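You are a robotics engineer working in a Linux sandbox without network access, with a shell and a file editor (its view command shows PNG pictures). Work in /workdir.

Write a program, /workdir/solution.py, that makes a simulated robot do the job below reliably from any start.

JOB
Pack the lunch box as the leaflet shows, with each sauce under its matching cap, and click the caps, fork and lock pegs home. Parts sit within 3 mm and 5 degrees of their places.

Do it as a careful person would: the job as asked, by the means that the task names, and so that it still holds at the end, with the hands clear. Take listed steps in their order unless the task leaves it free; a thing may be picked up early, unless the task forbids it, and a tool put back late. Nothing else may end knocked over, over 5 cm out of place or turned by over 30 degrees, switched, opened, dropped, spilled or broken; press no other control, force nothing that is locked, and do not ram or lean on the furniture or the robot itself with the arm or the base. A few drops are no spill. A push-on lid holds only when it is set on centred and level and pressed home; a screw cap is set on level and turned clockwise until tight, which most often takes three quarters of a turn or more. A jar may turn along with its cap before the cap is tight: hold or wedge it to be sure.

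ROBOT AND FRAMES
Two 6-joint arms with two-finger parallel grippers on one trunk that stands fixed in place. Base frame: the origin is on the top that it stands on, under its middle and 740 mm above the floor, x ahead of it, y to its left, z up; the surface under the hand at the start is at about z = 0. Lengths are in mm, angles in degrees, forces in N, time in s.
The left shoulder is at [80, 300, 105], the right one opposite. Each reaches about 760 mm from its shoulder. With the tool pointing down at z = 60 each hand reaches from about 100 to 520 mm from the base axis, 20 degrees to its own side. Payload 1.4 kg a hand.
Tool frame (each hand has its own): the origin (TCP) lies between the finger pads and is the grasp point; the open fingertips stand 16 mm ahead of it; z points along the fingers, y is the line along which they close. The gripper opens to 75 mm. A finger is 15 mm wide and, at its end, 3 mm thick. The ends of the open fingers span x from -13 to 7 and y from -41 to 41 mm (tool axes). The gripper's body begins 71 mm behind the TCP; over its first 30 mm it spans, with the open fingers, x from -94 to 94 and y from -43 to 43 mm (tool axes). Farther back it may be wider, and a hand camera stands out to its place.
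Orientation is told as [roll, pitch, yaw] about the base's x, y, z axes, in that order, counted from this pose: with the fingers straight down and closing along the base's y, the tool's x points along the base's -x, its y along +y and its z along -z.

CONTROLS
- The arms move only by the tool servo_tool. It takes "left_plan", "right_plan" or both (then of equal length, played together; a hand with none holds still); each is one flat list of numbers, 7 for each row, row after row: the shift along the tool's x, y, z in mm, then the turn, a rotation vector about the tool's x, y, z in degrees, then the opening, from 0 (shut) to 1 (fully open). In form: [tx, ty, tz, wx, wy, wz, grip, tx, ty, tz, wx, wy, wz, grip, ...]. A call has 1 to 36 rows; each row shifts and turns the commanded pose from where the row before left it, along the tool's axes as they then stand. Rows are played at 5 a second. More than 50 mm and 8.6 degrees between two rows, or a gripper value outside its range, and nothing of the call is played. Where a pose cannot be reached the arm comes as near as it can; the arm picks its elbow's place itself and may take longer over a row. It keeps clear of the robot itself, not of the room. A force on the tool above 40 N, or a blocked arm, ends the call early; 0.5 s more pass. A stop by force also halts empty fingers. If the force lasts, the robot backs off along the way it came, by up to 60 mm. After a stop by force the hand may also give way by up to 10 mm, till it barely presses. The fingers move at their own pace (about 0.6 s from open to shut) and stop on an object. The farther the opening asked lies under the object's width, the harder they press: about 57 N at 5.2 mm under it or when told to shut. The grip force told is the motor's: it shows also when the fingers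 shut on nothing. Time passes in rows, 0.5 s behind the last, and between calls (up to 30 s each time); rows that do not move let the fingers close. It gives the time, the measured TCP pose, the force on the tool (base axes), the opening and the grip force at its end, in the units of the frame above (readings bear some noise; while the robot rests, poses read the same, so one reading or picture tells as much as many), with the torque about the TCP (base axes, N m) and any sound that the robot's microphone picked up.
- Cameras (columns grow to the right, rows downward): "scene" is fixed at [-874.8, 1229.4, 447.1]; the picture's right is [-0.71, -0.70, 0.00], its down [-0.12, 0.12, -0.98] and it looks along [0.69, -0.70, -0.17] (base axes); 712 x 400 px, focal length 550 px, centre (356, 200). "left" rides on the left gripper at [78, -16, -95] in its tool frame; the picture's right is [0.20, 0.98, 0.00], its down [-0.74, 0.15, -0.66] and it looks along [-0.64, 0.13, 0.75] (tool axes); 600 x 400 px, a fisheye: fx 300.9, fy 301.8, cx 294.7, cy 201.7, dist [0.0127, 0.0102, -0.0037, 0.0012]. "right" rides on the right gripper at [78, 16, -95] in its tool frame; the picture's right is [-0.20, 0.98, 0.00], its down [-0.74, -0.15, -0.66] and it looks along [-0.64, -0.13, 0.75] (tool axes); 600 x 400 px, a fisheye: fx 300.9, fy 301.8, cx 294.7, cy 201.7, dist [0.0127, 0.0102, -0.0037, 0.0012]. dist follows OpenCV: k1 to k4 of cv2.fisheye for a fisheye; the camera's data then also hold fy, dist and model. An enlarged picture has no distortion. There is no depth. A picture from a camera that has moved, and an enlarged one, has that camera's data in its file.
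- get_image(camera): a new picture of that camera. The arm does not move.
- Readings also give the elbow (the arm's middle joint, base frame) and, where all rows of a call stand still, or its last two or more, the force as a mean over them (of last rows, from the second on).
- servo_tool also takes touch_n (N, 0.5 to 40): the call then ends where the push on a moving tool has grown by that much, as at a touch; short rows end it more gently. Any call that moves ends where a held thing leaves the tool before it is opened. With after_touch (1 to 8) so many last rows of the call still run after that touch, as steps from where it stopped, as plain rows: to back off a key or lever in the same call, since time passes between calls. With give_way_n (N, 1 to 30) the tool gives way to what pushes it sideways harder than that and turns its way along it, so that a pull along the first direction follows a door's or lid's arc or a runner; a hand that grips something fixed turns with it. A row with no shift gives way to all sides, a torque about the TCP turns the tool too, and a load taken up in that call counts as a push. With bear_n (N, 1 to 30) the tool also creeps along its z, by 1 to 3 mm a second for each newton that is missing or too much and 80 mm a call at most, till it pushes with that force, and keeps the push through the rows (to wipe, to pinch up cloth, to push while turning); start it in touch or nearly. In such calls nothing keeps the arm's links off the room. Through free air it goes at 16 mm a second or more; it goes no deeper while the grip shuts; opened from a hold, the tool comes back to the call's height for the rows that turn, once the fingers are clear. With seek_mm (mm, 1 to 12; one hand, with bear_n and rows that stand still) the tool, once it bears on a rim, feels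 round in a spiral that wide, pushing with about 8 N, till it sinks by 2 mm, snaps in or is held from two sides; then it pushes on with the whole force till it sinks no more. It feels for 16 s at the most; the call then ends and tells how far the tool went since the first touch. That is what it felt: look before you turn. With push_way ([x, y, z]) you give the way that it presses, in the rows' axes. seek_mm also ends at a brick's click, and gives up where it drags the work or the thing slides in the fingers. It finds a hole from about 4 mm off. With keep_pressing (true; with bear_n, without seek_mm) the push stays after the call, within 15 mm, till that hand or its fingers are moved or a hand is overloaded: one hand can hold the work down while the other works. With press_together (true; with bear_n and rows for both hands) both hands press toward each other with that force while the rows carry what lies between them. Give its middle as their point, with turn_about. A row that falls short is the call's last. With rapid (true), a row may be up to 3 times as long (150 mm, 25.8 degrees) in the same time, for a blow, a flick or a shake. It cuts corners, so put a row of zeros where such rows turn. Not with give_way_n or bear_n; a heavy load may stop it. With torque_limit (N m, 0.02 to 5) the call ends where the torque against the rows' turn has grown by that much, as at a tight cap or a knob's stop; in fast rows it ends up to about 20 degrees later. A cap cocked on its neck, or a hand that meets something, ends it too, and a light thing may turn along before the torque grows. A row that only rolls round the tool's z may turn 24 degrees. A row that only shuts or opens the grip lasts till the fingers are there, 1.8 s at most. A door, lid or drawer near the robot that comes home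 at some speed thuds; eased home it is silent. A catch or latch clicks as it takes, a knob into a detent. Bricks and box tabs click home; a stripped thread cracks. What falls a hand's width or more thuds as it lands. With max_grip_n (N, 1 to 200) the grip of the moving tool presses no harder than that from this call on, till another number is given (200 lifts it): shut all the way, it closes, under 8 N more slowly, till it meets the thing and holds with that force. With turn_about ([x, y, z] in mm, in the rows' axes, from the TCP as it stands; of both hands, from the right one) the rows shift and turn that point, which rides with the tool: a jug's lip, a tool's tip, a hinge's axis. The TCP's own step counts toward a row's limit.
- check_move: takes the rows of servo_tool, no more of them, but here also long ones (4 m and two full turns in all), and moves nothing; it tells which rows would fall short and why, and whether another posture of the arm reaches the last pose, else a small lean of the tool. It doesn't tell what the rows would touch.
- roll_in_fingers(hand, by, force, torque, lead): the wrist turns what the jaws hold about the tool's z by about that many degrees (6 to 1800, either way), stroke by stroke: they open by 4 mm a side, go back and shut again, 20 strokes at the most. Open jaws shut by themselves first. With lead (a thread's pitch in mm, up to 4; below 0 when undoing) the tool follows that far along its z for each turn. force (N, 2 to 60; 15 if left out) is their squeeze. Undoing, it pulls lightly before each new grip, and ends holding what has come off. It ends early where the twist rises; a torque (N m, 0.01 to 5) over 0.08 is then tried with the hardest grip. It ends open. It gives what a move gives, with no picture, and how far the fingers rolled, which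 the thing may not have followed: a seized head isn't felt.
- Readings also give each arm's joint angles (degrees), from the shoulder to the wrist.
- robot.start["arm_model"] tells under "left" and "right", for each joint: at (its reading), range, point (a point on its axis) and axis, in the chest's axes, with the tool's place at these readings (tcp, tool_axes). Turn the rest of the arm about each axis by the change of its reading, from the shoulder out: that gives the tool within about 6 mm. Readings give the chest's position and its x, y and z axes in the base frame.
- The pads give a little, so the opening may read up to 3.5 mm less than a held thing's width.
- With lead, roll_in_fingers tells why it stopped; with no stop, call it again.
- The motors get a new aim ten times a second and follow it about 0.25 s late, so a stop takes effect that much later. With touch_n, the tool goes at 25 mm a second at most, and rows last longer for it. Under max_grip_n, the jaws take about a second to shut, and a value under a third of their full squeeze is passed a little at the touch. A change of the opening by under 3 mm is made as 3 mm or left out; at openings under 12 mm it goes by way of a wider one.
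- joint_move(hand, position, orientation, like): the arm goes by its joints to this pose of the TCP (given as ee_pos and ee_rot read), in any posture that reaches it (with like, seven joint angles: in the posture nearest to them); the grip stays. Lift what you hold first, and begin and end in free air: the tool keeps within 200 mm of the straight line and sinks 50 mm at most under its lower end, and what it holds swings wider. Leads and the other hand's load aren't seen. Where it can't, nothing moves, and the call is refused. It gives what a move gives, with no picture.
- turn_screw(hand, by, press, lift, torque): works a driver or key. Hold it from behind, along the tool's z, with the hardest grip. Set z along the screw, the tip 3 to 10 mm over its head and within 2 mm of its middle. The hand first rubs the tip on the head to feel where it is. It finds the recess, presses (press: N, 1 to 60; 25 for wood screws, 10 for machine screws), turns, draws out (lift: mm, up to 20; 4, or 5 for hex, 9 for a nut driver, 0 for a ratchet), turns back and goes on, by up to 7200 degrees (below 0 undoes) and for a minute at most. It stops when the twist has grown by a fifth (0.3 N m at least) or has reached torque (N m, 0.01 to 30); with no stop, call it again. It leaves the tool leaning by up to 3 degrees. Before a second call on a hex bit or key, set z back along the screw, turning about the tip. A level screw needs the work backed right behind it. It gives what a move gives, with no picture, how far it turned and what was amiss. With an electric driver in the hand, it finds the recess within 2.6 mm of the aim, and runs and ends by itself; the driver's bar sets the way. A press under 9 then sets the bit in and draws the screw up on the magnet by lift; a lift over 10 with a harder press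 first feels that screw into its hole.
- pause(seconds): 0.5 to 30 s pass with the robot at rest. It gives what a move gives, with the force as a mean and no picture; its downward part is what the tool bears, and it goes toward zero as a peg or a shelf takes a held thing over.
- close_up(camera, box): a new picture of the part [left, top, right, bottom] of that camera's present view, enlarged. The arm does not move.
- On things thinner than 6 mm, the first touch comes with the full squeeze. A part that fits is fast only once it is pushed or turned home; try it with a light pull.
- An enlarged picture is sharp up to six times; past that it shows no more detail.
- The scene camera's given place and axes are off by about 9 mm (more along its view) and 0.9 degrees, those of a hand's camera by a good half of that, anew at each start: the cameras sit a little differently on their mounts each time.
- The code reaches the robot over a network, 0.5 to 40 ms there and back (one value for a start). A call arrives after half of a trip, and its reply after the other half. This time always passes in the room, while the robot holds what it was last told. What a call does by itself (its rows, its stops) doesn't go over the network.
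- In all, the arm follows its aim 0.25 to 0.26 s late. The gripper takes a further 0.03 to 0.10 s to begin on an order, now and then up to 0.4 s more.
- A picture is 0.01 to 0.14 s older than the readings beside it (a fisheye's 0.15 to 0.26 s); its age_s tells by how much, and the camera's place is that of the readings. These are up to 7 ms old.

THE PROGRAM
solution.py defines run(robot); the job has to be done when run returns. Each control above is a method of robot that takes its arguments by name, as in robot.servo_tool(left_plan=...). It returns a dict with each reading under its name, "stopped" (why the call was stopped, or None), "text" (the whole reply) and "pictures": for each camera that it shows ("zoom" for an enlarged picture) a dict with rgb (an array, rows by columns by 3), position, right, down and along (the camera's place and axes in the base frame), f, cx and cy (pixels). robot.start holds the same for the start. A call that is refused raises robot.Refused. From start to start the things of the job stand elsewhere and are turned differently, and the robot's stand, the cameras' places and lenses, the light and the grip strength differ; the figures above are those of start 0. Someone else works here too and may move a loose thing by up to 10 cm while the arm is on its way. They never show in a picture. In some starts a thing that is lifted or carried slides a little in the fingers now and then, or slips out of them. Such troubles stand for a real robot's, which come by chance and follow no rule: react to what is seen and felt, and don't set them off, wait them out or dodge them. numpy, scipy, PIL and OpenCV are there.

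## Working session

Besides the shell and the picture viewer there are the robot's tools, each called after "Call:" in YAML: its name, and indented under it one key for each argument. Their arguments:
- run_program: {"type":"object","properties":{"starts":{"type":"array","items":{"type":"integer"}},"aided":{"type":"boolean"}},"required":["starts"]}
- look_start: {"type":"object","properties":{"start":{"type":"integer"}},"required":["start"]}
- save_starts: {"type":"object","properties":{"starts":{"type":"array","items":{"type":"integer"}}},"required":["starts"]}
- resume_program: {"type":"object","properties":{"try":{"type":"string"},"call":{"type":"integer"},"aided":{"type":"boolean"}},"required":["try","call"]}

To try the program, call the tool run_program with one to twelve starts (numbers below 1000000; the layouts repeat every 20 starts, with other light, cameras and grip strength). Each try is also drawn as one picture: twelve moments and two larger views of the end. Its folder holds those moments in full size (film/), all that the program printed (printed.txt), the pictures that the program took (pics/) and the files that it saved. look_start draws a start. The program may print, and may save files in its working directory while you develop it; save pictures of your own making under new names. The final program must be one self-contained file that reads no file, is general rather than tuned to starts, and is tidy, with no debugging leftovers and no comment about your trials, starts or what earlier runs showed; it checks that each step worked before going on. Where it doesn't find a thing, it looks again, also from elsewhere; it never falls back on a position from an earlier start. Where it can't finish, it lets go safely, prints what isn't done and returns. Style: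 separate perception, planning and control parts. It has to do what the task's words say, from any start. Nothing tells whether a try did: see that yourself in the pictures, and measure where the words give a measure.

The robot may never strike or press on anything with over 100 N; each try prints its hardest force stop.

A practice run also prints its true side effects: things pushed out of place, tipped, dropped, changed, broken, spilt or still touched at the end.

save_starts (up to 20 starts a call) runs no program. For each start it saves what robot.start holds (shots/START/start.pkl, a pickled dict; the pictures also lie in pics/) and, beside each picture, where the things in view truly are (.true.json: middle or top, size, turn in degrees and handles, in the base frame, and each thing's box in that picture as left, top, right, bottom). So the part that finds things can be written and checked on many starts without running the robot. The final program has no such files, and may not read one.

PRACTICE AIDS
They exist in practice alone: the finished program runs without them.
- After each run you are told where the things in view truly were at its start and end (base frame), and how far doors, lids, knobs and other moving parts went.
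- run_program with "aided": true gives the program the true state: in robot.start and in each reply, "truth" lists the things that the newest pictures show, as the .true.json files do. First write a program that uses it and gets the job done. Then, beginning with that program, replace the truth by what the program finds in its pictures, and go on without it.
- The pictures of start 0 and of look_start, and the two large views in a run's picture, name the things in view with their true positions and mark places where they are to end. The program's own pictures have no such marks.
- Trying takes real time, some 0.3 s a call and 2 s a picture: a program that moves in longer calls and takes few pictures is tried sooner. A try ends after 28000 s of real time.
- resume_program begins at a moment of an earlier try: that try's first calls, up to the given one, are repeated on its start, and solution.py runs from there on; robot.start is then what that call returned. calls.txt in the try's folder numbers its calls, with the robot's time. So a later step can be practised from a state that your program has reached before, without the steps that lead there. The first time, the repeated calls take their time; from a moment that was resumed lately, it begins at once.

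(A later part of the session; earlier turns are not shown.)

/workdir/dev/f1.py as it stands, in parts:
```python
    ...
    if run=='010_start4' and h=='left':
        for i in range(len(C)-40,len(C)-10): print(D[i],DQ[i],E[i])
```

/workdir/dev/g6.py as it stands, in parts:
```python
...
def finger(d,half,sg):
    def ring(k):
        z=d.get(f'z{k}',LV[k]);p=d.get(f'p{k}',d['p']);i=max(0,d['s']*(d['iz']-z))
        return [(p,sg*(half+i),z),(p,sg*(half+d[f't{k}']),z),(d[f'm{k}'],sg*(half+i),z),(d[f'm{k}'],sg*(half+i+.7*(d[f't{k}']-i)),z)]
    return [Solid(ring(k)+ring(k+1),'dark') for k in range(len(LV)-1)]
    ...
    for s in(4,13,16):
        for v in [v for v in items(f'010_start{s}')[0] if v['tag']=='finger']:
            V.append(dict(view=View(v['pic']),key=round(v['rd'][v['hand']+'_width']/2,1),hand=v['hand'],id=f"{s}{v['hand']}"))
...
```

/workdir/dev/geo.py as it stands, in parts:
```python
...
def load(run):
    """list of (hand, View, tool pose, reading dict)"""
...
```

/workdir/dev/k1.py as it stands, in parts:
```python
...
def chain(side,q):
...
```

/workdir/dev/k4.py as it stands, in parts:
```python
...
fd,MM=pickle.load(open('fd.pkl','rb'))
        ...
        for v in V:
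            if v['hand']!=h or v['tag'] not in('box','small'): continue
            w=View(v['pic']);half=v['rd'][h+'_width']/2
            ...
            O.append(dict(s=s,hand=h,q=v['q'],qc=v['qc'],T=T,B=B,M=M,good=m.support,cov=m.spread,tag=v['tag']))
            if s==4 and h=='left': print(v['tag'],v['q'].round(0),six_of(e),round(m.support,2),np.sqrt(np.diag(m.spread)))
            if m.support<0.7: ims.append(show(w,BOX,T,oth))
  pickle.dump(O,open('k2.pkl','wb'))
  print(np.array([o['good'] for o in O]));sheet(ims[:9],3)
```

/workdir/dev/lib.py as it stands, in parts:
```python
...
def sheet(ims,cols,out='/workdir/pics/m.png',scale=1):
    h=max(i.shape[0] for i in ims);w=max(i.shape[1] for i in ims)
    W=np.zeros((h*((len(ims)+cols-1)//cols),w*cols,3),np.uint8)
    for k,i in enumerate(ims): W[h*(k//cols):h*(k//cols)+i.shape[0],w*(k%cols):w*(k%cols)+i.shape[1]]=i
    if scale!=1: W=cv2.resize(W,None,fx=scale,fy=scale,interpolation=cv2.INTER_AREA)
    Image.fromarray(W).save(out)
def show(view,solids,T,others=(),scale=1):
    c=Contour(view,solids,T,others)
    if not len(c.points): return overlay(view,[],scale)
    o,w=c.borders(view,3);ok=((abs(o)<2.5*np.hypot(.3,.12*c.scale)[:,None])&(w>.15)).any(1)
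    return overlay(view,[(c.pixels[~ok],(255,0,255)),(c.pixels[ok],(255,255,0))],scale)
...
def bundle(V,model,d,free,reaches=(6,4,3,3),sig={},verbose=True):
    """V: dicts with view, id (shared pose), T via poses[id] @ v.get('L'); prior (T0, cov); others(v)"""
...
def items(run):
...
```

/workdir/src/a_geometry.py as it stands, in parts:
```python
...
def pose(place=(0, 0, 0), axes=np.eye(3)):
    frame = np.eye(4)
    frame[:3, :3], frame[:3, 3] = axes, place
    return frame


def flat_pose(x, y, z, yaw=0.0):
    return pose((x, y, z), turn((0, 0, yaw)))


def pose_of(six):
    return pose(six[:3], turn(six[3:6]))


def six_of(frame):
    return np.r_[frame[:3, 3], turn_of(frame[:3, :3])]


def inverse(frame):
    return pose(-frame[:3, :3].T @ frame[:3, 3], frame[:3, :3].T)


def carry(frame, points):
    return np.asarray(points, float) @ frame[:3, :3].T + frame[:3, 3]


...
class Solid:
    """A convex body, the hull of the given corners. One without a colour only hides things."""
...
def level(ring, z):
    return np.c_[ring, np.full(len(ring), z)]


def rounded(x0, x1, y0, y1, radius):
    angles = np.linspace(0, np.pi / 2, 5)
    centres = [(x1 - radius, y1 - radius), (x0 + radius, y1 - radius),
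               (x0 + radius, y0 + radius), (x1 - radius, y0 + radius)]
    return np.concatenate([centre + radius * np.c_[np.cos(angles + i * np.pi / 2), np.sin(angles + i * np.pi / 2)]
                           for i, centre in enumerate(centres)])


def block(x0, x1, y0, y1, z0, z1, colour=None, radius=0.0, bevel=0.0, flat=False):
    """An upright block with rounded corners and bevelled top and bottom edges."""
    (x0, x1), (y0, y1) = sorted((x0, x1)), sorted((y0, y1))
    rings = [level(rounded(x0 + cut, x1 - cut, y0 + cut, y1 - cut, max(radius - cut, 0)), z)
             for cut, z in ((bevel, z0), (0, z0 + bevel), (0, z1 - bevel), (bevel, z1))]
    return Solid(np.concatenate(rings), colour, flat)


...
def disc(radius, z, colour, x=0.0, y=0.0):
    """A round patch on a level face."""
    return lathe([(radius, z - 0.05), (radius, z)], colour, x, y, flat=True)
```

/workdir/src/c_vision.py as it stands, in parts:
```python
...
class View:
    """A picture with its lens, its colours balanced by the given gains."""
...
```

```bash
cd /workdir/dev; rm -rf ../runs/010* ../runs/011*/pics; sed -i 's/010_start/011_start/' k4.py g6.py f1.py; sed -i "s/not in('box','small')/not in('box','small','down')/; s/if s==4 and h=='left': print/if 0: print/; s/print(np.array(\[o\['good'\] for o in O\]));/print(np.percentile([o['good'] for o in O],[0,2,5,20,50]));/" k4.py; python3 k4.py; sed -i "s/range(len(C)-40,len(C)-10)/range(len(C)-47,len(C)-12)/" f1.py; python3 f1.py | sed 's/  */ /g' | head -58
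cat > k6.py <<'E'
from lib import *
from base import ik
from k1 import chain
O=pickle.load(open('k2.pkl','rb'))
def gravity(h,q):
    T,F=chain(h,q);out=np.zeros(6)
    masses=[(1,(0,0,132),1.3),(2,(122,0,50),1.0),(3,(40,0,0),.45),(4,(20,0,0),.35),(5,(80,0,-5),.8)]
    ax=[(0,0,-1),(0,1,0),(0,1,0),(0,1,0),(0,0,1),(-1,0,0)];sg=1 if h=='left' else -1
    for j in range(6):
        a=F[j][:3,:3]@ax[j]*(sg if j in(0,4,5) else 1)
        for k,p,m in masses:
            if k>=j: out[j]+=a@np.cross(carry(F[k],p)-F[j][:3,3],(0,0,-9.81*m))/1000
    return out
def run(s,h,use,show=False):
    V=[o for o in O if o['s']==s and o['hand']==h]
    Q=np.array([o['q'] for o in V]);G=np.array([gravity(h,q) for q in Q]);G-=G.mean(0)
    good=np.array([o['good']>.8 for o in V])
    def res(x,full=False):
        off,bl,fl,lin,mt,b,sn=x[:6],x[6:12],x[12:18],x[18:24],x[24:30],x[30:33],x[33:45]
        r=[];link=Q[0].copy()
        for o,q,g in zip(V,Q,G):
            if o['tag']=='down' or 1:
                link=np.clip(link,q-abs(bl),q+abs(bl))
            qq=link+off+fl*g+lin*(q-Q.mean(0))/100+sn[:6]*np.sin(np.radians(2*q))+sn[6:]*np.cos(np.radians(2*q))
            C=chain(h,qq)[0]@pose_of(mt)
            r.append(six_of(inverse(C)@o['B']@flat_pose(b[0],b[1],0,b[2])@inverse(o['T'])@inverse(o['M'])))
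        r=np.array(r)
        if full: return r
        sig=np.r_[np.full(6,3),np.full(6,.5 if 'b' in use else 1e-4),np.full(6,.3 if 'f' in use else 1e-4),np.full(6,1 if 'l' in use else 1e-4),[1.5,1.5,1.5,.3,.3,.3],[.3,.3,.3],np.full(12,.5 if 's' in use else 1e-4)]
        return np.r_[(r[good]/[.4,.4,.4,.12,.12,.12]).ravel(),x/sig]
    x0=np.zeros(45);x0[6:12]=.1 if 'b' in use else 0
    x=least_squares(res,x0,max_nfev=12).x;r=res(x,True)
    big=np.array([o['tag']=='box' for o in V])
    print(s,h,use,'big',r[good&big].std(0),'small',r[good&~big].std(0))
    if show: print('   off',x[:6],'bl',abs(x[6:12]),'fl',x[12:18],'\n   lin',x[18:24],'mt',x[24:30],x[30:33])
    return V,r
if __name__=='__main__':
  for s in(4,13,16):
    for h in('left','right'):
        run(s,h,'');run(s,h,'b');run(s,h,'bfl',True)
E
time python3 k6.py
```

```text
[0.41 0.82 0.86 0.9  0.95]
011_start4 left 173
 j 0 big up 0.22±0.19(17) dn -0.12±0.15(16) | small up 0.15±0.13(33) dn -0.14±0.15(23) stuck 50 -0.25 0.28
 j 1 big up 0.55±0.28(19) dn -0.57±0.29(18) | small up 0.58±0.26(17) dn -0.39±0.35(28) stuck 59 -0.76 0.53
 j 2 big up 0.27±0.33(20) dn -0.62±0.29(23) | small up 0.09±0.30(45) dn -0.67±0.44(21) stuck 31 -0.98 0.48
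 j 3 big up 0.43±0.32(16) dn -0.16±0.36(12) | small up 0.42±0.28(29) dn -0.09±0.19(52) stuck 22 -0.32 0.84
 j 4 big up 0.28±0.16(15) dn -0.22±0.13(19) | small up 0.18±0.14(28) dn -0.24±0.12(26) stuck 59 -0.33 0.27
 j 5 big up 0.41±0.22(25) dn -0.19±0.19(25) | small up 0.38±0.19(21) dn -0.19±0.17(20) stuck 59 -0.27 0.46
[ 0. -0.01 0.25 -0.23 0. 0. ] [-0.09 -0.08 0.13 -0.14 0.01 0.01] [-0.24 0.31 -0.9 0.59 0. 0.06]
[ 0. -0.01 0.24 -0.23 0. 0. ] [0. 0. 0. 0. 0. 0.] [-0.24 0.3 -0.66 0.36 0. 0.06]
[ 0. -0.01 0.24 -0.23 0. 0. ] [ 0.02 0.04 -0.04 0.01 0. 0.02] [-0.25 0.25 -0.37 0.12 0. 0.05]
[ 0. -0.01 0.24 -0.23 0. 0. ] [-0.01 0.06 -0.05 -0.01 0. -0.01] [-0.25 0.18 -0.08 -0.1 0. 0.05]
[ 0. -0.01 0.24 -0.23 0. 0. ] [-0.03 0. 0.17 -0.37 0.02 -0.03] [-0.21 0.16 -0. 0.04 -0.02 0.09]
[ 0. -0.01 0.24 -0.23 0. 0. ] [-0.14 -0.04 0.01 -0.18 -0.08 -0.04] [-0.07 0.19 0.22 -0.01 0.06 0.13]
[ 0. -0.01 0.24 -0.23 0. 0. ] [ 0.02 -0. 0.41 -0.29 0.09 0.02] [-0.09 0.18 0.06 0.06 -0.03 0.11]
[ 0. -0.01 0.24 -0.23 0. 0. ] [ 0.06 0.04 0.3 -0.04 -0.03 0.06] [-0.15 0.13 -0. -0.13 0. 0.05]
[ 0. -0.01 0.24 -0.23 0. 0. ] [-0.02 -0.07 0.25 -0.28 0.01 -0.02] [-0.12 0.2 -0.02 -0.08 -0.01 0.08]
[ 0. -0.01 0.24 -0.23 0. 0. ] [-0.03 0.05 0.07 -0.13 -0. -0.03] [-0.09 0.14 0.14 -0.18 -0.01 0.11]
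[ 0. -0.01 0.23 -0.23 0. 0. ] [ 0.03 -0.03 0.38 -0.35 0. 0.03] [-0.12 0.17 -0.01 -0.06 -0.01 0.08]
[ 0. -0. 0.23 -0.23 0. 0. ] [-0.01 0.09 -0.09 -0. -0. -0.01] [-0.11 0.07 0.31 -0.29 -0.01 0.09]
[ 0. -0. 0.23 -0.23 0. 0. ] [ 0.01 -0.03 0.21 -0.38 0.02 0.01] [-0.12 0.1 0.34 -0.14 -0.03 0.08]
[ 0. -0. 0.23 -0.23 0. 0. ] [ 0.01 -0.01 0.27 -0.17 -0.01 0.01] [-0.13 0.1 0.3 -0.2 -0.02 0.07]
[ 0. -0. 0.23 -0.23 0. 0. ] [-0.04 0. 0.25 -0.25 -0. -0.04] [-0.09 0.1 0.28 -0.18 -0.02 0.11]
[ 0. -0. 0.23 -0.23 0. 0. ] [ 0.01 0.02 0.23 -0.25 0. 0.01] [-0.1 0.08 0.28 -0.16 -0.02 0.1 ]
[ 0. -0. 0.23 -0.23 0. 0. ] [ 0.02 -0.03 0.51 -0.27 -0.02 0.02] [-0.12 0.11 -0. -0.11 0. 0.08]
[ 0. 0. 0.23 -0.23 0. 0. ] [-0.12 0.09 -0.05 -0.13 0.01 -0.02] [ 0. 0.03 0.28 -0.21 -0.01 0.1 ]
[ 0. 0. 0.23 -0.23 0. 0. ] [ 0. -0.06 0.08 -0.12 0.01 0. ] [ 0. 0.09 0.42 -0.32 -0.02 0.1 ]
[ 0. 0. 0.22 -0.23 0. 0. ] [ 0.06 -0.07 0.66 -0.4 -0.02 -0.04] [-0.05 0.16 -0.02 -0.15 0. 0.15]
[ 0. 0. 0.22 -0.23 0. 0. ] [ 0.03 0.09 -0.06 0.08 -0.01 0.03] [-0.09 0.08 0.27 -0.45 0.01 0.11]
[ 0. 0. 0.22 -0.23 0. 0. ] [-0.04 -0.03 0.26 -0.53 0.03 0.06] [-0.05 0.11 0.24 -0.15 -0.02 0.05]
[ 0. 0. 0.22 -0.23 0. 0. ] [ 0.02 0.02 0.22 -0.24 -0. -0.08] [-0.07 0.1 0.24 -0.13 -0.02 0.13]
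[ 0. 0.01 0.22 -0.23 0. 0. ] [ 0.04 -0.02 0.1 -0.18 0.01 0.04] [-0.12 0.12 0.36 -0.18 -0.03 0.08]
[ 0. 0.01 0.22 -0.23 0. 0. ] [-0.02 0.06 0.25 -0.12 -0.02 -0.02] [-0.1 0.06 0.33 -0.29 -0.01 0.1 ]
[ 0. 0.01 0.22 -0.23 0. 0. ] [ 0.07 -0.04 0.26 -0.32 0.01 0.07] [-0.18 0.11 0.29 -0.2 -0.02 0.02]
[ 0. 0.01 0.22 -0.23 0. 0. ] [-0.02 -0.09 0.43 -0.44 0.01 -0.02] [-0.16 0.2 0.08 0.02 -0.03 0.04]
[ 0. 0.01 0.22 -0.23 0. 0. ] [-0.07 0.12 0.27 -0.09 -0.03 -0.06] [-0.09 0.09 0.02 -0.12 0. 0.11]
[ 0. 0.01 0.22 -0.23 0. 0. ] [ 0.01 -0.01 0.14 -0.14 0. 0.01] [-0.11 0.11 0.09 -0.2 0. 0.09]
[ 0. 0.01 0.21 -0.23 0. 0. ] [-0.07 -0.01 0.04 -0.13 0.01 0.03] [-0.03 0.13 0.27 -0.3 -0.01 0.07]
[ 0. 0.01 0.21 -0.22 0. 0. ] [ 0.08 0.01 0.38 -0.49 0.01 -0.02] [-0.12 0.14 0.09 -0.03 -0.02 0.08]
[ 0. 0.01 0.21 -0.22 0. 0. ] [ 0. 0. 0.02 -0.02 0. 0. ] [-0.12 0.15 0.29 -0.24 -0.02 0.08]
[ 0. 0.01 0.21 -0.22 0. 0. ] [-0.1 -0.06 0.3 -0.34 0.01 -0. ] [-0.02 0.22 0.2 -0.12 -0.03 0.08]
[ 0. 0.01 0.21 -0.22 0. 0. ] [ 0.02 -0.01 0.34 -0.13 -0.02 0.02] [-0.04 0.24 0.06 -0.21 -0.01 0.06]
[ 0. 0.02 0.21 -0.22 0. 0. ] [-0.03 -0. 0.08 -0.17 0.01 -0.03] [-0. 0.26 0.2 -0.26 -0.02 0.1 ]
011_start4 right 171
 j 0 big up 0.04±0.18(17) dn -0.29±0.29(18) | small up 0.02±0.20(19) dn -0.22±0.18(20) stuck 55 -0.41 0.35
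 j 1 big up 0.29±0.39(19) dn -0.63±0.23(20) | small up 0.24±0.52(17) dn -0.90±0.29(21) stuck 57 -1.2 0.27
 j 2 big up 0.49±0.37(20) dn -0.28±0.35(19) | small up 0.69±0.36(51) dn -0.12±0.31(24) stuck 22 -0.05 1.19
 j 3 big up 0.03±0.25(18) dn -0.21±0.17(16) | small up -0.14±0.33(26) dn -0.50±0.32(53) stuck 21 -0.96 0.17
 j 4 big up 0.12±0.14(14) dn -0.52±0.11(14) | small up -0.11±0.20(29) dn -0.61±0.17(25) stuck 50 -0.79 0.21
 j 5 big up 0.28±0.22(25) dn -0.34±0.25(23) | small up 0.13±0.18(28) dn -0.29±0.17(21) stuck 50 -0.36 0.35
4 left  big [0.61 1.09 0.55 0.24 0.26 0.2 ] small [0.28 0.68 0.19 0.05 0.07 0.12]
4 left b big [0.67 0.88 0.56 0.24 0.26 0.18] small [0.23 0.41 0.15 0.04 0.05 0.06]
4 left bfl big [0.64 0.74 0.54 0.24 0.26 0.15] small [0.2  0.41 0.17 0.04 0.05 0.06]
   off [-0.19  1.66 -0.75  0.62  0.32 -6.13] bl [0.11 0.01 0.   0.03 0.01 0.05] fl [ 0.   -0.04  0.05  0.55  0.07  0.  ] 
   lin [-1.18  0.92  0.86  1.42 -0.63  0.18] mt [-1.48  0.22 -1.15  0.09 -0.25  0.05] [ 0.58  0.13 -0.26]
4 right  big [0.84 0.74 0.48 0.19 0.26 0.13] small [0.28 0.66 0.2  0.12 0.11 0.12]
4 right b big [0.74 0.57 0.46 0.17 0.26 0.1 ] small [0.27 0.31 0.16 0.11 0.1  0.05]
4 right bfl big [0.73 0.53 0.45 0.17 0.26 0.09] small [0.29 0.29 0.16 0.11 0.1  0.04]
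   off [ 2.03  0.13  0.63 -1.73  3.42 -1.11] bl [0.14 0.02 0.01 0.04 0.05 0.04] fl [ 0.    0.08 -0.33  0.55  0.23  0.01] 
   lin [ 0.64 -0.67 -0.02  0.38 -0.1   0.01] mt [-1.92  0.51 -0.09  0.17 -0.11 -0.03] [ 0.05 -0.25  0.79]
13 left  big [0.94 1.05 0.67 0.41 0.41 0.22] small [0.57 0.77 0.57 0.38 0.47 0.13]
13 left b big [0.89 1.14 0.72 0.41 0.42 0.17] small [0.56 0.52 0.57 0.36 0.45 0.06]
13 left bfl big [0.82 1.15 0.76 0.4  0.39 0.17] small [0.53 0.52 0.56 0.35 0.45 0.06]
   off [-1.27  0.47  2.02 -0.21 -1.26  0.98] bl [0.12 0.06 0.03 0.06 0.08 0.02] fl [ 0.   -0.07  0.32  0.22  0.1   0.05] 
   lin [0.89 2.67 0.7  2.82 2.41 0.09] mt [-2.53 -0.11 -6.02 -0.01 -0.1  -0.01] [0.07 0.3  1.31]
13 right  big [1.25 1.34 2.06 0.47 0.44 0.24] small [0.3  0.71 0.3  0.21 0.1  0.12]
13 right b big [1.27 1.31 2.07 0.47 0.44 0.19] small [0.28 0.43 0.31 0.21 0.1  0.09]
13 right bfl big [1.19 1.17 1.84 0.48 0.41 0.25] small [0.25 0.4  0.4  0.21 0.11 0.1 ]
   off [ 2.33 -1.11  3.56 -5.51  0.77  3.13] bl [0.11 0.09 0.   0.   0.02 0.02] fl [ 0.    0.22 -0.3   0.56 -0.08  0.09] 
   lin [2.53 1.   0.52 1.61 1.84 0.18] mt [-1.37 -0.16 -5.44 -0.13 -0.55  0.04] [ 1.2  -1.27  1.9 ]
16 left  big [0.6  0.86 0.47 0.33 0.19 0.16] small [0.37 0.59 0.2  0.05 0.15 0.11]
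16 left b big [0.5  0.75 0.44 0.33 0.18 0.09] small [0.36 0.2  0.18 0.05 0.14 0.05]
16 left bfl big [0.44 0.71 0.41 0.31 0.19 0.09] small [0.3  0.2  0.19 0.05 0.14 0.05]
   off [-0.    0.17  0.43  0.1   0.11  1.11] bl [0.13 0.04 0.   0.01 0.02 0.03] fl [-0.   -0.03  0.08  0.43  0.18 -0.01] 
   lin [ 0.38  1.95  0.42  0.75 -0.12  0.01] mt [-2.13  0.33  0.94  0.09  0.08 -0.02] [ 0.21 -0.1   0.28]
16 right  big [1.07 1.03 0.92 0.36 0.39 0.24] small [0.57 0.73 0.21 0.15 0.23 0.13]
16 right b big [0.95 0.93 0.95 0.36 0.4  0.2 ] small [0.56 0.64 0.21 0.14 0.23 0.13]
16 right bfl big [0.94 0.92 0.94 0.36 0.38 0.2 ] small [0.6  0.63 0.19 0.14 0.23 0.13]
   off [ 2.35 -0.61  2.33 -4.4   2.06 -0.41] bl [0.11 0.01 0.   0.   0.08 0.01] fl [ 0.    0.06 -0.74  0.21 -0.09  0.04] 
   lin [ 1.04 -0.6  -1.07 -2.01  1.72  0.11] mt [-1.44  0.15 -3.27 -0.04 -0.3  -0.01] [-0.69 -1.26  1.94]Traceback (most recent call last):
  File "/workdir/dev/f1.py", line 5, in <module>
    L=pickle.load(open(f'../runs/{run}/log.pkl','rb'))
                  ~~~~^^^^^^^^^^^^^^^^^^^^^^^^^^^^^^^
FileNotFoundError: [Errno 2] No such file or directory: '../runs/010_start13/log.pkl'

real	1m31.533s
user	1m48.252s
sys	0m0.076s
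```

```bash
cd /workdir/dev; sed -i 's/010_start/011_start/g' f1.py; cat > k7.py <<'E'
from k6 import *
import k6
for s,h in((13,'left'),(13,'right')):
    V,r=run(s,h,'b')
    for o,e in sorted(zip(V,r),key=lambda t:t[0]['q'][5]):
        if o['tag']=='box': print(o['q'].round(0),e,round(o['good'],2),np.sqrt(np.diag(o['cov']))[2:5])
for s in(4,13,16):
    V,_=items(f'011_start{s}');print({(v['hand'],v['pic']['f'],v['pic']['cx'],v['pic']['cy'],tuple(v['pic']['dist'])) for v in V if 'dist' in v['pic']})
E
python3 k7.py | sed 's/  */ /g'
```

```text
13 left b big [0.89 1.14 0.72 0.41 0.42 0.17] small [0.56 0.52 0.57 0.36 0.45 0.06]
[ 55. -0. 99. 75. 93. -105.] [-0.37 0.55 -0.1 -0.02 -0.29 0.33] 0.85 [0.31 0.13 0.12]
[ 44. 19. 83. 79. 79. -93.] [-0.52 1.07 -0.84 -0.02 -0.13 0.09] 0.95 [0.25 0.11 0.1 ]
[ 53. 20. 78. 76. 81. -86.] [-0.41 -0.19 -0.04 -0.18 -0.28 0.06] 0.9 [0.22 0.12 0.09]
[ 57. 14. 91. 73. 86. -80.] [ 0.56 0.21 0.58 -0.03 -0.26 0.08] 0.9 [0.2 0.1 0.08]
[ 45. 17. 84. 73. 86. -79.] [ 0.2 -0.08 -1.5 -0.25 -0.13 0.03] 0.88 [0.28 0.13 0.1 ]
[ 52. 7. 89. 79. 93. -66.] [ 1.52 -1.66 -0.9 -0.17 -0.24 -0.11] 0.9 [0.31 0.15 0.13]
[ 56. 14. 89. 78. 84. -65.] [ 0.43 -0.18 0.2 -0.12 -0.23 -0.01] 0.91 [0.2 0.11 0.09]
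[ 51. 4. 101. 77. 79. -52.] [ 1.96 -0.4 -0.18 -0.07 -0.92 0.46] 0.82 [0.23 0.11 0.19]
[ 47. 14. 85. 74. 85. -51.] [ 0.49 -1. -1.2 -0.18 -0.19 0.07] 0.87 [0.23 0.13 0.11]
[ 47. 14. 89. 75. 89. -39.] [ 0.8 0.54 -0.39 0.19 -0.19 0.12] 0.91 [0.24 0.14 0.18]
[ 60. 4. 102. 63. 90. -39.] [ 1.22 1.25 0.15 0.29 -0.45 0.14] 0.82 [0.21 0.1 0.1 ]
[ 59. 5. 101. 68. 85. -38.] [ 1.24 0.69 0.17 0.24 -0.67 0.21] 0.73 [0.19 0.1 0.11]
[ 56. 18. 76. 79. 92. -18.] [-0.55 -4.41 1.14 -1.7 0.89 -0.53] 0.87 [0.31 0.18 0.11]
[53. 22. 82. 79. 88. -9.] [-1.56 0.36 -0.51 0.37 1.5 0.11] 0.94 [0.29 0.12 0.17]
[50. 9. 89. 78. 91. -7.] [ 1.01 -0.32 -0.11 0.17 -0.22 0.09] 0.98 [0.29 0.14 0.14]
[49. 7. 94. 74. 87. -0.] [ 1.46 0.98 -0.37 0.56 -0.31 0.12] 0.98 [0.29 0.12 0.14]
[44. 20. 80. 77. 93. 0.] [ 0.52 0.92 -0.53 0.34 -0.32 -0.06] 0.98 [0.21 0.13 0.09]
[49. 6. 99. 65. 89. 6.] [ 0.02 0.39 -0.26 0.46 -0.29 0.12] 0.98 [0.23 0.1 0.11]
[52. 24. 76. 77. 88. 29.] [ 0.54 0.05 0.56 0.08 -0.32 0.06] 0.99 [0.2 0.11 0.1 ]
[52. 14. 87. 80. 85. 29.] [ 1.04 -0.66 0.8 -0.11 -0.33 -0.16] 0.99 [0.27 0.12 0.14]
[47. 14. 91. 71. 92. 30.] [ 0.21 -0.51 -0.44 0.04 -0.26 0.03] 0.95 [0.19 0.11 0.09]
[51. 14. 87. 72. 88. 32.] [ 0.73 -0.44 0.37 -0.07 -0.34 -0. ] 0.97 [0.26 0.11 0.13]
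[65. 13. 91. 73. 93. 35.] [ 1.97 -1.24 2.11 -0.43 -0.4 -0.06] 0.92 [0.35 0.31 0.23]
[59. 24. 79. 73. 91. 46.] [0.15 1.43 0.39 0.46 0. 0.2 ] 0.95 [0.2 0.1 0.11]
[54. 8. 97. 73. 96. 64.] [-0.18 -0.07 0.32 0.25 -0.03 0.03] 0.97 [0.2 0.09 0.1 ]
[59. 19. 82. 73. 89. 76.] [0.11 1.26 0.35 0.18 0.08 0.26] 0.99 [0.24 0.11 0.14]
[49. 8. 98. 76. 91. 77.] [ 0.87 0.18 -0.3 0.24 -0.25 0.03] 0.99 [0.2 0.11 0.09]
[63. 6. 95. 78. 98. 78.] [ 2.01 1.41 0.6 0.42 -0.51 0.06] 0.94 [0.26 0.14 0.14]
[59. 11. 95. 70. 98. 98.] [-0.19 0.04 0.79 0.13 0.05 0.09] 0.97 [0.21 0.1 0.08]
[55. 15. 90. 78. 96. 99.] [-1.42 -0.79 0.36 0.28 -0.04 -0.16] 0.99 [0.17 0.1 0.07]
13 right b big [1.27 1.31 2.07 0.47 0.44 0.19] small [0.28 0.43 0.31 0.21 0.1 0.09]
[ 57. 6. 93. 78. 90. -95.] [-1.63 0.4 -2.17 0.22 0.12 -0.2 ] 0.99 [0.28 0.14 0.12]
[ 59. 17. 85. 74. 90. -90.] [ 16.47 0.91 -14.84 -1.39 -0.51 -0.93] 0.48 [0.39 0.22 0.19]
[ 53. 27. 73. 72. 83. -84.] [ 14.71 3.78 -10.17 0.87 -2.24 -1.23] 0.48 [0.3 0.19 0.11]
[ 49. 22. 73. 79. 82. -43.] [ 0.83 1.27 -1.21 0.33 -0.52 -0.42] 1.0 [0.22 0.12 0.09]
[ 57. 19. 83. 79. 91. -23.] [ 1.26 0.02 -0.37 -0.14 -0.4 -0.04] 0.98 [0.26 0.14 0.12]
[ 50. 9. 92. 72. 85. -23.] [ 0.62 -1.14 -2.91 -0.36 -0.46 -0.6 ] 0.86 [0.27 0.14 0.12]
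[ 53. 9. 87. 76. 83. -18.] [ 0.09 0.81 -3.14 -0.07 -0.38 -0.28] 0.97 [0.32 0.15 0.11]
[ 42. 14. 90. 69. 85. -13.] [-0.66 -1.98 -2.42 -0.04 -0.37 -0.4 ] 0.87 [0.22 0.1 0.1 ]
[ 53. 24. 76. 74. 84. -12.] [-0.06 1.06 -0.24 0.7 -0.23 -0.21] 0.99 [0.2 0.12 0.08]
[45. 14. 87. 75. 90. -7.] [ 0.33 -2.41 -2.57 -0.45 -0.44 -0.31] 0.9 [0.26 0.12 0.11]
[57. 19. 81. 75. 97. -5.] [ 0.34 0.2 0.06 0.36 0.1 -0.05] 0.97 [0.25 0.11 0.09]
[46. 16. 77. 76. 87. -1.] [ 0.31 -0.78 -2.61 0.32 -0.25 -0.2 ] 0.94 [0.35 0.19 0.12]
[44. 9. 91. 71. 83. -0.] [-0.58 -0.82 -3.86 -0.19 -0.42 -0.4 ] 0.95 [0.28 0.12 0.11]
[52. 9. 88. 77. 84. 10.] [ 0.48 2.06 -2.53 0.22 -0.19 -0.15] 0.99 [0.36 0.13 0.13]
[53. 17. 85. 76. 96. 22.] [-0.05 -0.89 -0.24 0.07 0. 0.15] 1.0 [0.23 0.1 0.12]
[58. 12. 84. 78. 90. 22.] [ 0.06 1.47 -1.17 0.02 0.1 0.13] 0.95 [0.34 0.12 0.17]
[57. 12. 85. 73. 88. 24.] [-0.06 1.05 -1. 0.21 -0.07 -0.12] 0.96 [0.32 0.11 0.14]
[63. 19. 74. 78. 99. 27.] [ 0.89 0.03 -0.17 0.02 0.25 -0.26] 0.95 [0.28 0.1 0.13]
[54. 26. 72. 78. 91. 29.] [ 0.71 -0.78 0.17 -0.11 -0.13 -0.33] 0.99 [0.22 0.11 0.13]
[67. 14. 88. 68. 96. 39.] [ 1.52 1.84 1.67 0.22 -0.32 -0.2 ] 0.93 [0.26 0.14 0.14]
[61. 22. 75. 78. 86. 45.] [ 0.61 -2.69 -1.45 -1.46 0.33 -0.35] 0.92 [0.32 0.13 0.19]
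[57. 16. 86. 75. 83. 46.] [-1.1 1.33 -1.17 -0.06 1.04 0.04] 0.95 [0.29 0.13 0.34]
[63. 8. 95. 66. 93. 47.] [ 2.02 0.05 -0.1 -0.53 -0.62 -0.44] 0.94 [0.27 0.16 0.18]
[44. 12. 95. 70. 84. 47.] [-1.33 -0.17 -1.28 -0.55 -0.36 -0.26] 0.97 [0.23 0.11 0.11]
[65. 24. 76. 77. 99. 60.] [ 2.2 -0.32 3.1 0.16 -0.78 0.02] 0.86 [0.28 0.17 0.15]
[57. 8. 88. 79. 87. 70.] [ 0.64 -0.44 -2.43 -0.51 0.38 -0.22] 0.97 [0.39 0.14 0.18]
[59. 19. 80. 78. 99. 72.] [ 3.63 -2.2 0.6 -0.68 -1.35 -0.14] 0.85 [0.3 0.11 0.14]
[57. 15. 87. 74. 85. 84.] [-1.19 2.34 6.49 1.09 -0.31 0.09] 0.84 [0.5 0.16 0.31]
[ 64. 24. 72. 78. 96. 107.] [-0.18 -0.09 0.88 0.29 0.09 0.06] 0.83 [0.42 0.17 0.29]
[ 52. 27. 71. 79. 97. 111.] [-3.03 -0.27 -0.11 -0.14 0.35 0.03] 0.82 [0.22 0.13 0.11]
{('left', 300.9, 294.7, 201.7, (np.float64(0.0127), np.float64(0.0102), np.float64(-0.0037), np.float64(0.0012))), ('right', 300.9, 294.7, 201.7, (np.float64(0.0127), np.float64(0.0102), np.float64(-0.0037), np.float64(0.0012)))}
{('left', 300.9, 294.7, 201.7, (np.float64(0.0127), np.float64(0.0102), np.float64(-0.0037), np.float64(0.0012))), ('right', 300.9, 294.7, 201.7, (np.float64(0.0127), np.float64(0.0102), np.float64(-0.0037), np.float64(0.0012)))}
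{('left', 300.9, 294.7, 201.7, (np.float64(0.0127), np.float64(0.0102), np.float64(-0.0037), np.float64(0.0012))), ('right', 300.9, 294.7, 201.7, (np.float64(0.0127), np.float64(0.0102), np.float64(-0.0037), np.float64(0.0012)))}
```

```bash
cd /workdir/dev; cat > k8.py <<'E'
from lib import *
O=pickle.load(open('k2.pkl','rb'))
def rots(axis,deg):
    return Rotation.from_rotvec(np.radians(deg)[:,None]*np.array(axis,float)).as_matrix()
def chainv(side,Q,ex):
    sg=1 if side=='left' else -1;n=len(Q);T=np.tile(np.eye(4),(n,1,1))
    steps=[((60,300*sg,105),(0,0,-sg),0),((20,0,0),(0,1,0),0),((0,0,264),(0,1,0),90),((245,0,60),(0,1,0),0),((74.05,0,0),(0,0,sg),90),((0,0,0),(-sg,0,0),0)]
    for j,(p,a,z) in enumerate(steps):
        A=np.tile(np.eye(4),(n,1,1));A[:,:3,:3]=rots(a,Q[:,j]-z)
        T=T@pose(p)@pose_of(ex[j])@A
    return T@pose((166.3,0,-44),np.array([[0,0,1],[0,1,0],[-1,0,0.]]))
from k6 import gravity
def run(s,h,use,show=False):
    V=[o for o in O if o['s']==s and o['hand']==h]
    Q=np.array([o['q'] for o in V]);G=np.array([gravity(h,q) for q in Q]);G-=G.mean(0)
    good=np.array([o['good']>.8 for o in V]);big=np.array([o['tag']=='box' for o in V]);wt=np.where(big,1,.4)[:,None]
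    Ti=np.array([inverse(o['T']) for o in V]);Mi=inverse(V[0]['M']);B=V[0]['B']
    Wt=np.array([np.linalg.cholesky(np.linalg.inv(o['cov']*2+np.diag([.2,.2,.2,.03,.03,.03])**2)).T for o in V])
    S=dict(off=[3]*6,bl=[.3]*6,fl=[.3]*6,lin=[1]*6,mt=[1.5,1.5,1.5,.3,.3,.3],b=[.3,.3,.3],base=[3,3,3,1,1,1e-4],ua=[1e-4,1e-4,1,1,1e-4,1],fa=[1,1,1,1,1e-4,1],wr=[1,1,1,1,1,1],sc=[.02],sn=[.5]*12)
    names=['off','mt','b','bl']+use.split();sig=np.concatenate([S[k] for k in names]);cut=np.cumsum([len(S[k]) for k in names])[:-1]
    def res(x,full=False):
        p={k:np.zeros(len(v)) for k,v in S.items()};p.update(zip(names,np.split(x*sig,cut)))
        L=Q.copy()
        for i in range(1,len(Q)): L[i]=np.clip(L[i-1],Q[i]-abs(p['bl']),Q[i]+abs(p['bl']))
        qq=L+p['off']+p['fl']*G+p['lin']*(Q-Q.mean(0))/100+p['sn'][:6]*np.sin(np.radians(4*Q))+p['sn'][6:]*np.cos(np.radians(4*Q))
        z=np.zeros(6);C=chainv(h,qq,[p['base'],z,p['ua'],p['fa'],z,p['wr']])@pose_of(p['mt'])
        T2=Ti.copy();T2[:,:3,3]*=1+p['sc'][0]
        E=T2@Mi@np.linalg.inv(C)@B@flat_pose(p['b'][0],p['b'][1],0,p['b'][2])
        r=np.c_[E[:,:3,3],np.degrees(Rotation.from_matrix(E[:,:3,:3]).as_rotvec())]
        if full: return r,p
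        e=(np.einsum('nij,nj->ni',Wt,r))[good];n=np.linalg.norm(e,axis=1,keepdims=True)
        return np.r_[(e*wt[good]*np.sqrt(np.log1p(n**2/12)*12)/n).ravel(),x]
    x0=np.zeros(len(sig));x0[15:21]=.2
    f=least_squares(res,x0,max_nfev=30);r,p=res(f.x,True)
    mad=lambda a:np.median(abs(a),0)*1.48
    print(s,h,f'{use:22s}',round(f.cost),'big',mad(r[good&big]),'small',mad(r[good&~big]))
    if show: print('    ',' '.join(f'{k} {p[k].round(3 if k=="sc" else 2)}' for k in names))
    return V,r
if __name__=='__main__':
  for s,h in((13,'left'),(13,'right'),(16,'right'),(4,'left')):
        for u in('','base','ua','fa','wr','sc','fl','lin','sn'): run(s,h,u)
        run(s,h,'base ua fa wr sc fl lin',True)
E
time python3 k8.py | sed 's/  */ /g'
```

```text
13 left 213 big [0.5 0.42 0.65 0.27 0.15 0.11] small [0.92 0.57 0.55 0.07 0.3 0.1 ]
13 left base 169 big [0.55 0.44 0.36 0.24 0.2 0.12] small [0.77 0.22 0.4 0.07 0.31 0.04]
13 left ua 211 big [0.38 0.39 0.64 0.23 0.13 0.11] small [0.95 0.5 0.5 0.07 0.31 0.1 ]
13 left fa 212 big [0.45 0.4 0.65 0.27 0.15 0.11] small [0.91 0.54 0.57 0.07 0.3 0.09]
13 left wr 210 big [0.43 0.43 0.64 0.25 0.13 0.12] small [0.92 0.54 0.53 0.08 0.29 0.09]
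13 left sc 212 big [0.35 0.38 0.7 0.26 0.14 0.11] small [0.87 0.53 0.54 0.07 0.29 0.09]
13 left fl 204 big [0.48 0.44 0.67 0.26 0.19 0.12] small [0.74 0.38 0.59 0.07 0.2 0.09]
13 left lin 211 big [0.42 0.38 0.76 0.26 0.14 0.14] small [0.88 0.53 0.6 0.07 0.26 0.08]
13 left sn 208 big [0.42 0.41 0.65 0.24 0.14 0.12] small [0.87 0.42 0.63 0.07 0.26 0.07]
13 left base ua fa wr sc fl lin 163 big [0.36 0.4 0.34 0.24 0.22 0.12] small [0.77 0.25 0.34 0.06 0.3 0.05]
 off [-0.68 -0.06 -0.06 1.89 -1.83 0.79] mt [-1.66 -0.01 -0.71 0.05 -0.22 -0.01] b [-0.04 0.06 0.45] bl [0.13 0.02 0. 0.01 0.05 0.04] base [ 6.12 3.92 -5.04 0.7 -0.48 0. ] ua [ 0. 0. 0.31 -0.08 0. -0.05] fa [ 0.16 0.33 0.09 -0.01 0. -0.17] wr [-0.32 -0.2 -0.02 -0.09 0.15 -0.2 ] sc [0.] fl [-0. 0.04 -0.06 0.36 0.14 0.01] lin [0.49 0.39 0.33 0.28 0.27 0.03]
13 right 390 big [1.2 1.1 2.05 0.38 0.32 0.22] small [0.45 0.4 0.85 0.13 0.26 0.13]
13 right base 186 big [0.4 0.51 0.63 0.32 0.25 0.24] small [0.28 0.47 0.61 0.1 0.24 0.06]
13 right ua 373 big [0.78 1.1 2.17 0.49 0.35 0.26] small [0.28 0.46 0.69 0.13 0.21 0.12]
13 right fa 362 big [0.94 0.82 1.73 0.33 0.38 0.24] small [0.42 0.6 1.01 0.12 0.26 0.17]
13 right wr 368 big [1.02 0.97 1.57 0.3 0.36 0.24] small [0.5 0.36 1.15 0.14 0.29 0.18]
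13 right sc 370 big [1.29 0.51 1.46 0.43 0.34 0.22] small [0.46 0.29 1.02 0.11 0.25 0.14]
13 right fl 343 big [1.01 1.03 1.27 0.39 0.33 0.24] small [0.36 0.37 0.39 0.15 0.2 0.14]
13 right lin 310 big [0.56 0.79 1.16 0.39 0.35 0.29] small [0.23 0.42 0.7 0.12 0.21 0.18]
13 right sn 291 big [0.55 0.75 0.91 0.39 0.32 0.29] small [0.36 0.44 0.5 0.14 0.22 0.08]
13 right base ua fa wr sc fl lin 170 big [0.3 0.31 0.41 0.27 0.25 0.21] small [0.26 0.4 0.37 0.12 0.23 0.07]
 off [ 0.51 0.44 0.12 -4.07 -0.77 2.1 ] mt [-3.2 -0.02 -1.32 -0.03 -0.31 0.02] b [ 0.02 -0.14 0.64] bl [0.12 0.02 0.01 0. 0.04 0.02] base [-13.85 -2.84 -4.4 -0.57 -1.06 -0. ] ua [ 0. 0. -1.67 0.03 -0. -0.54] fa [ 0.99 0.28 0.13 -0.22 -0. 0.08] wr [-0.59 0.59 -0.03 0.23 0.28 0.09] sc [-0.01] fl [-0. 0.04 -0.08 0.07 0.02 0. ] lin [-0.16 0.32 -0.08 -0.26 0.6 0.03]
16 right 287 big [0.95 0.36 1.11 0.33 0.37 0.21] small [0.85 0.42 1.27 0.26 0.13 0.1 ]
16 right base 172 big [0.41 0.33 0.64 0.24 0.26 0.19] small [1.06 0.25 0.58 0.27 0.06 0.11]
16 right ua 269 big [0.69 0.46 1.22 0.41 0.3 0.18] small [0.76 0.35 1.11 0.2 0.07 0.11]
16 right fa 263 big [0.89 0.39 0.99 0.36 0.33 0.19] small [0.83 0.38 0.87 0.22 0.13 0.09]
16 right wr 255 big [0.83 0.36 0.66 0.35 0.28 0.17] small [0.9 0.36 1.15 0.23 0.11 0.09]
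16 right sc 286 big [0.95 0.43 1.03 0.34 0.36 0.2 ] small [0.87 0.4 1.29 0.27 0.13 0.1 ]
16 right fl 256 big [0.93 0.34 0.75 0.4 0.37 0.2 ] small [0.83 0.21 0.44 0.33 0.14 0.1 ]
16 right lin 245 big [0.76 0.38 0.85 0.36 0.42 0.22] small [0.98 0.3 0.61 0.3 0.11 0.1 ]
16 right sn 237 big [0.6 0.34 0.82 0.37 0.38 0.23] small [0.97 0.32 0.54 0.32 0.11 0.11]
16 right base ua fa wr sc fl lin 166 big [0.4 0.3 0.62 0.24 0.2 0.19] small [1.05 0.24 0.47 0.29 0.05 0.08]
 off [ 0.32 0.97 -0.39 -2.83 1.46 -0.42] mt [-1.68 0.13 -0.94 -0.05 -0.37 -0.01] b [-0.09 -0.03 0.55] bl [0.12 0. 0.01 0.02 0.05 0.02] base [-9.74 -0.28 -2.33 -0.25 -0.99 0. ] ua [-0. -0. -0.23 -0.01 -0. 0.42] fa [-0.5 -0.18 -0.19 0.3 -0. 0.21] wr [-0.42 1.07 -0.26 -0.05 -0.06 -0.16] sc [-0.] fl [ 0. 0.01 -0.21 -0.05 0.14 0.02] lin [ 0.29 0.24 0.21 -0.57 0.41 0.03]
4 left 211 big [0.49 0.73 0.45 0.34 0.23 0.18] small [0.46 0.36 0.26 0.1 0.06 0.06]
4 left base 152 big [0.35 0.43 0.34 0.27 0.2 0.2 ] small [0.32 0.48 0.3 0.19 0.06 0.11]
4 left ua 203 big [0.44 0.82 0.46 0.36 0.18 0.18] small [0.49 0.35 0.28 0.13 0.07 0.06]
4 left fa 203 big [0.45 0.75 0.33 0.34 0.16 0.18] small [0.49 0.36 0.22 0.09 0.07 0.09]
4 left wr 201 big [0.47 0.64 0.3 0.35 0.12 0.18] small [0.46 0.37 0.25 0.1 0.07 0.06]
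4 left sc 198 big [0.58 0.47 0.49 0.33 0.21 0.17] small [0.32 0.33 0.36 0.12 0.05 0.06]
4 left fl 193 big [0.41 0.7 0.37 0.34 0.21 0.18] small [0.28 0.41 0.35 0.14 0.05 0.07]
4 left lin 167 big [0.36 0.4 0.32 0.35 0.16 0.21] small [0.33 0.38 0.36 0.11 0.05 0.08]
4 left sn 164 big [0.32 0.39 0.35 0.3 0.14 0.25] small [0.31 0.34 0.33 0.13 0.05 0.08]
4 left base ua fa wr sc fl lin 131 big [0.38 0.46 0.2 0.29 0.15 0.14] small [0.27 0.55 0.2 0.19 0.07 0.12]
 off [-0.51 1.02 -0.81 1.22 0.3 -5.27] mt [-0.91 0.15 -0.15 0.03 -0.28 0.05] b [0.03 0.02 0.03] bl [ 0.11 -0.02 0. -0.02 0.01 -0.02] base [ 2.44 -2.48 -3.09 0.09 -0.47 0. ] ua [ 0. -0. 0.35 -0.17 -0. -0.16] fa [ 0.08 0.29 0.07 -0.21 0. -0.23] wr [-0.06 -0.2 0.35 0.59 0.35 0.03] sc [0.01] fl [ 0. 0.04 -0.06 0.36 0.09 0.01] lin [-0.32 0.27 0.84 0.17 -0.92 0.19]
real	0m20.816s
user	0m40.987s
sys	0m0.060s
```

```bash
cd /workdir/dev; cat > g7.py <<'E'
from lib import *
from g6 import finger
from k4 import fd,MM,top
def model(d,v):
    rings=[level(rounded(-d['bx']+d['bb'],d['bx']-d['bb'],-d['by']+d['bb'],d['by']-d['bb'],d['r']-d['bb']),d['z0']),level(rounded(-d['bx'],d['bx'],-d['by'],d['by'],d['r']),d['z0']+d['bb']),
      level(rounded(-95,95,-d['ty'],d['ty'],d['r']),d['h']-d['tb']),level(rounded(-95+d['tb'],95-d['tb'],-d['ty']+d['tb'],d['ty']-d['tb'],d['r']-d['tb']),d['h'])]
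    S=[Solid(np.concatenate(rings),'teal')]+[block(-d['ew'],d['ew'],s*70,s*d['ey'],d['ez0'],d['ez1'],'teal') for s in(1,-1)]
    return S+[disc(d['hr'],d['ez1'],'hole',0,s*d['hy']) for s in(1,-1)]
d=dict(bx=95,by=75,bb=1.3,r=10,z0=0,ty=75,h=66,tb=1.3,ew=15,ey=99,ez0=56,ez1=65.6,hr=4.7,hy=88)
O=pickle.load(open('k2.pkl','rb'));V=[];i=0
for s in(4,13,16):
    I,_=items(f'011_start{s}')
    for h in('left','right'):
        for v in I:
            if v['hand']!=h or v['tag'] not in('box','small','down'): continue
            o=O[i];i+=1
            if o['good']>.88 and (o['tag']=='box' or i%10==0):
                V.append(dict(view=View(v['pic']),T=o['T'],others=[(finger(fd,37.5,1)+finger(fd,37.5,-1)+top,inverse(o['M']))]))
    del I
T0=[v['T'] for v in V]
d=bundle(V,model,d,[k for k in d if k not in('z0','h')],reaches=(3,3,2))
print(np.std([six_of(inverse(a)@v['T']) for a,v in zip(T0,V)],0))
d=bundle(V,model,d,[k for k in d if k not in('z0',)],reaches=(2,2))
sheet([show(v['view'],model(d,v),v['T'],v['others'],1.5) for v in V[40:100:10]],2)
E
time python3 g7.py
```

```text
n 33385 med 0.111 p90 0.43 bx=94.90(0.03) by=74.88(0.03) bb=4.36(0.15) r=9.83(0.06) ty=74.95(0.03) tb=0.87(0.14) ew=14.78(0.02) ey=98.91(0.03) ez0=56.22(0.13) ez1=65.88(0.12) hr=4.32(0.01) hy=88.11(0.03)
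[0.31 0.3  0.31 0.24 0.23 0.08]
n 33388 med 0.111 p90 0.43 bx=94.91(0.03) by=74.89(0.03) bb=4.35(0.69) r=9.83(0.06) ty=74.95(0.03) h=65.93(0.69) tb=0.78(0.14) ew=14.78(0.02) ey=98.92(0.03) ez0=56.23(0.68) ez1=65.89(0.68) hr=4.32(0.01) hy=88.12(0.03)
real	0m12.038s
user	0m11.750s
sys	0m0.447s
```

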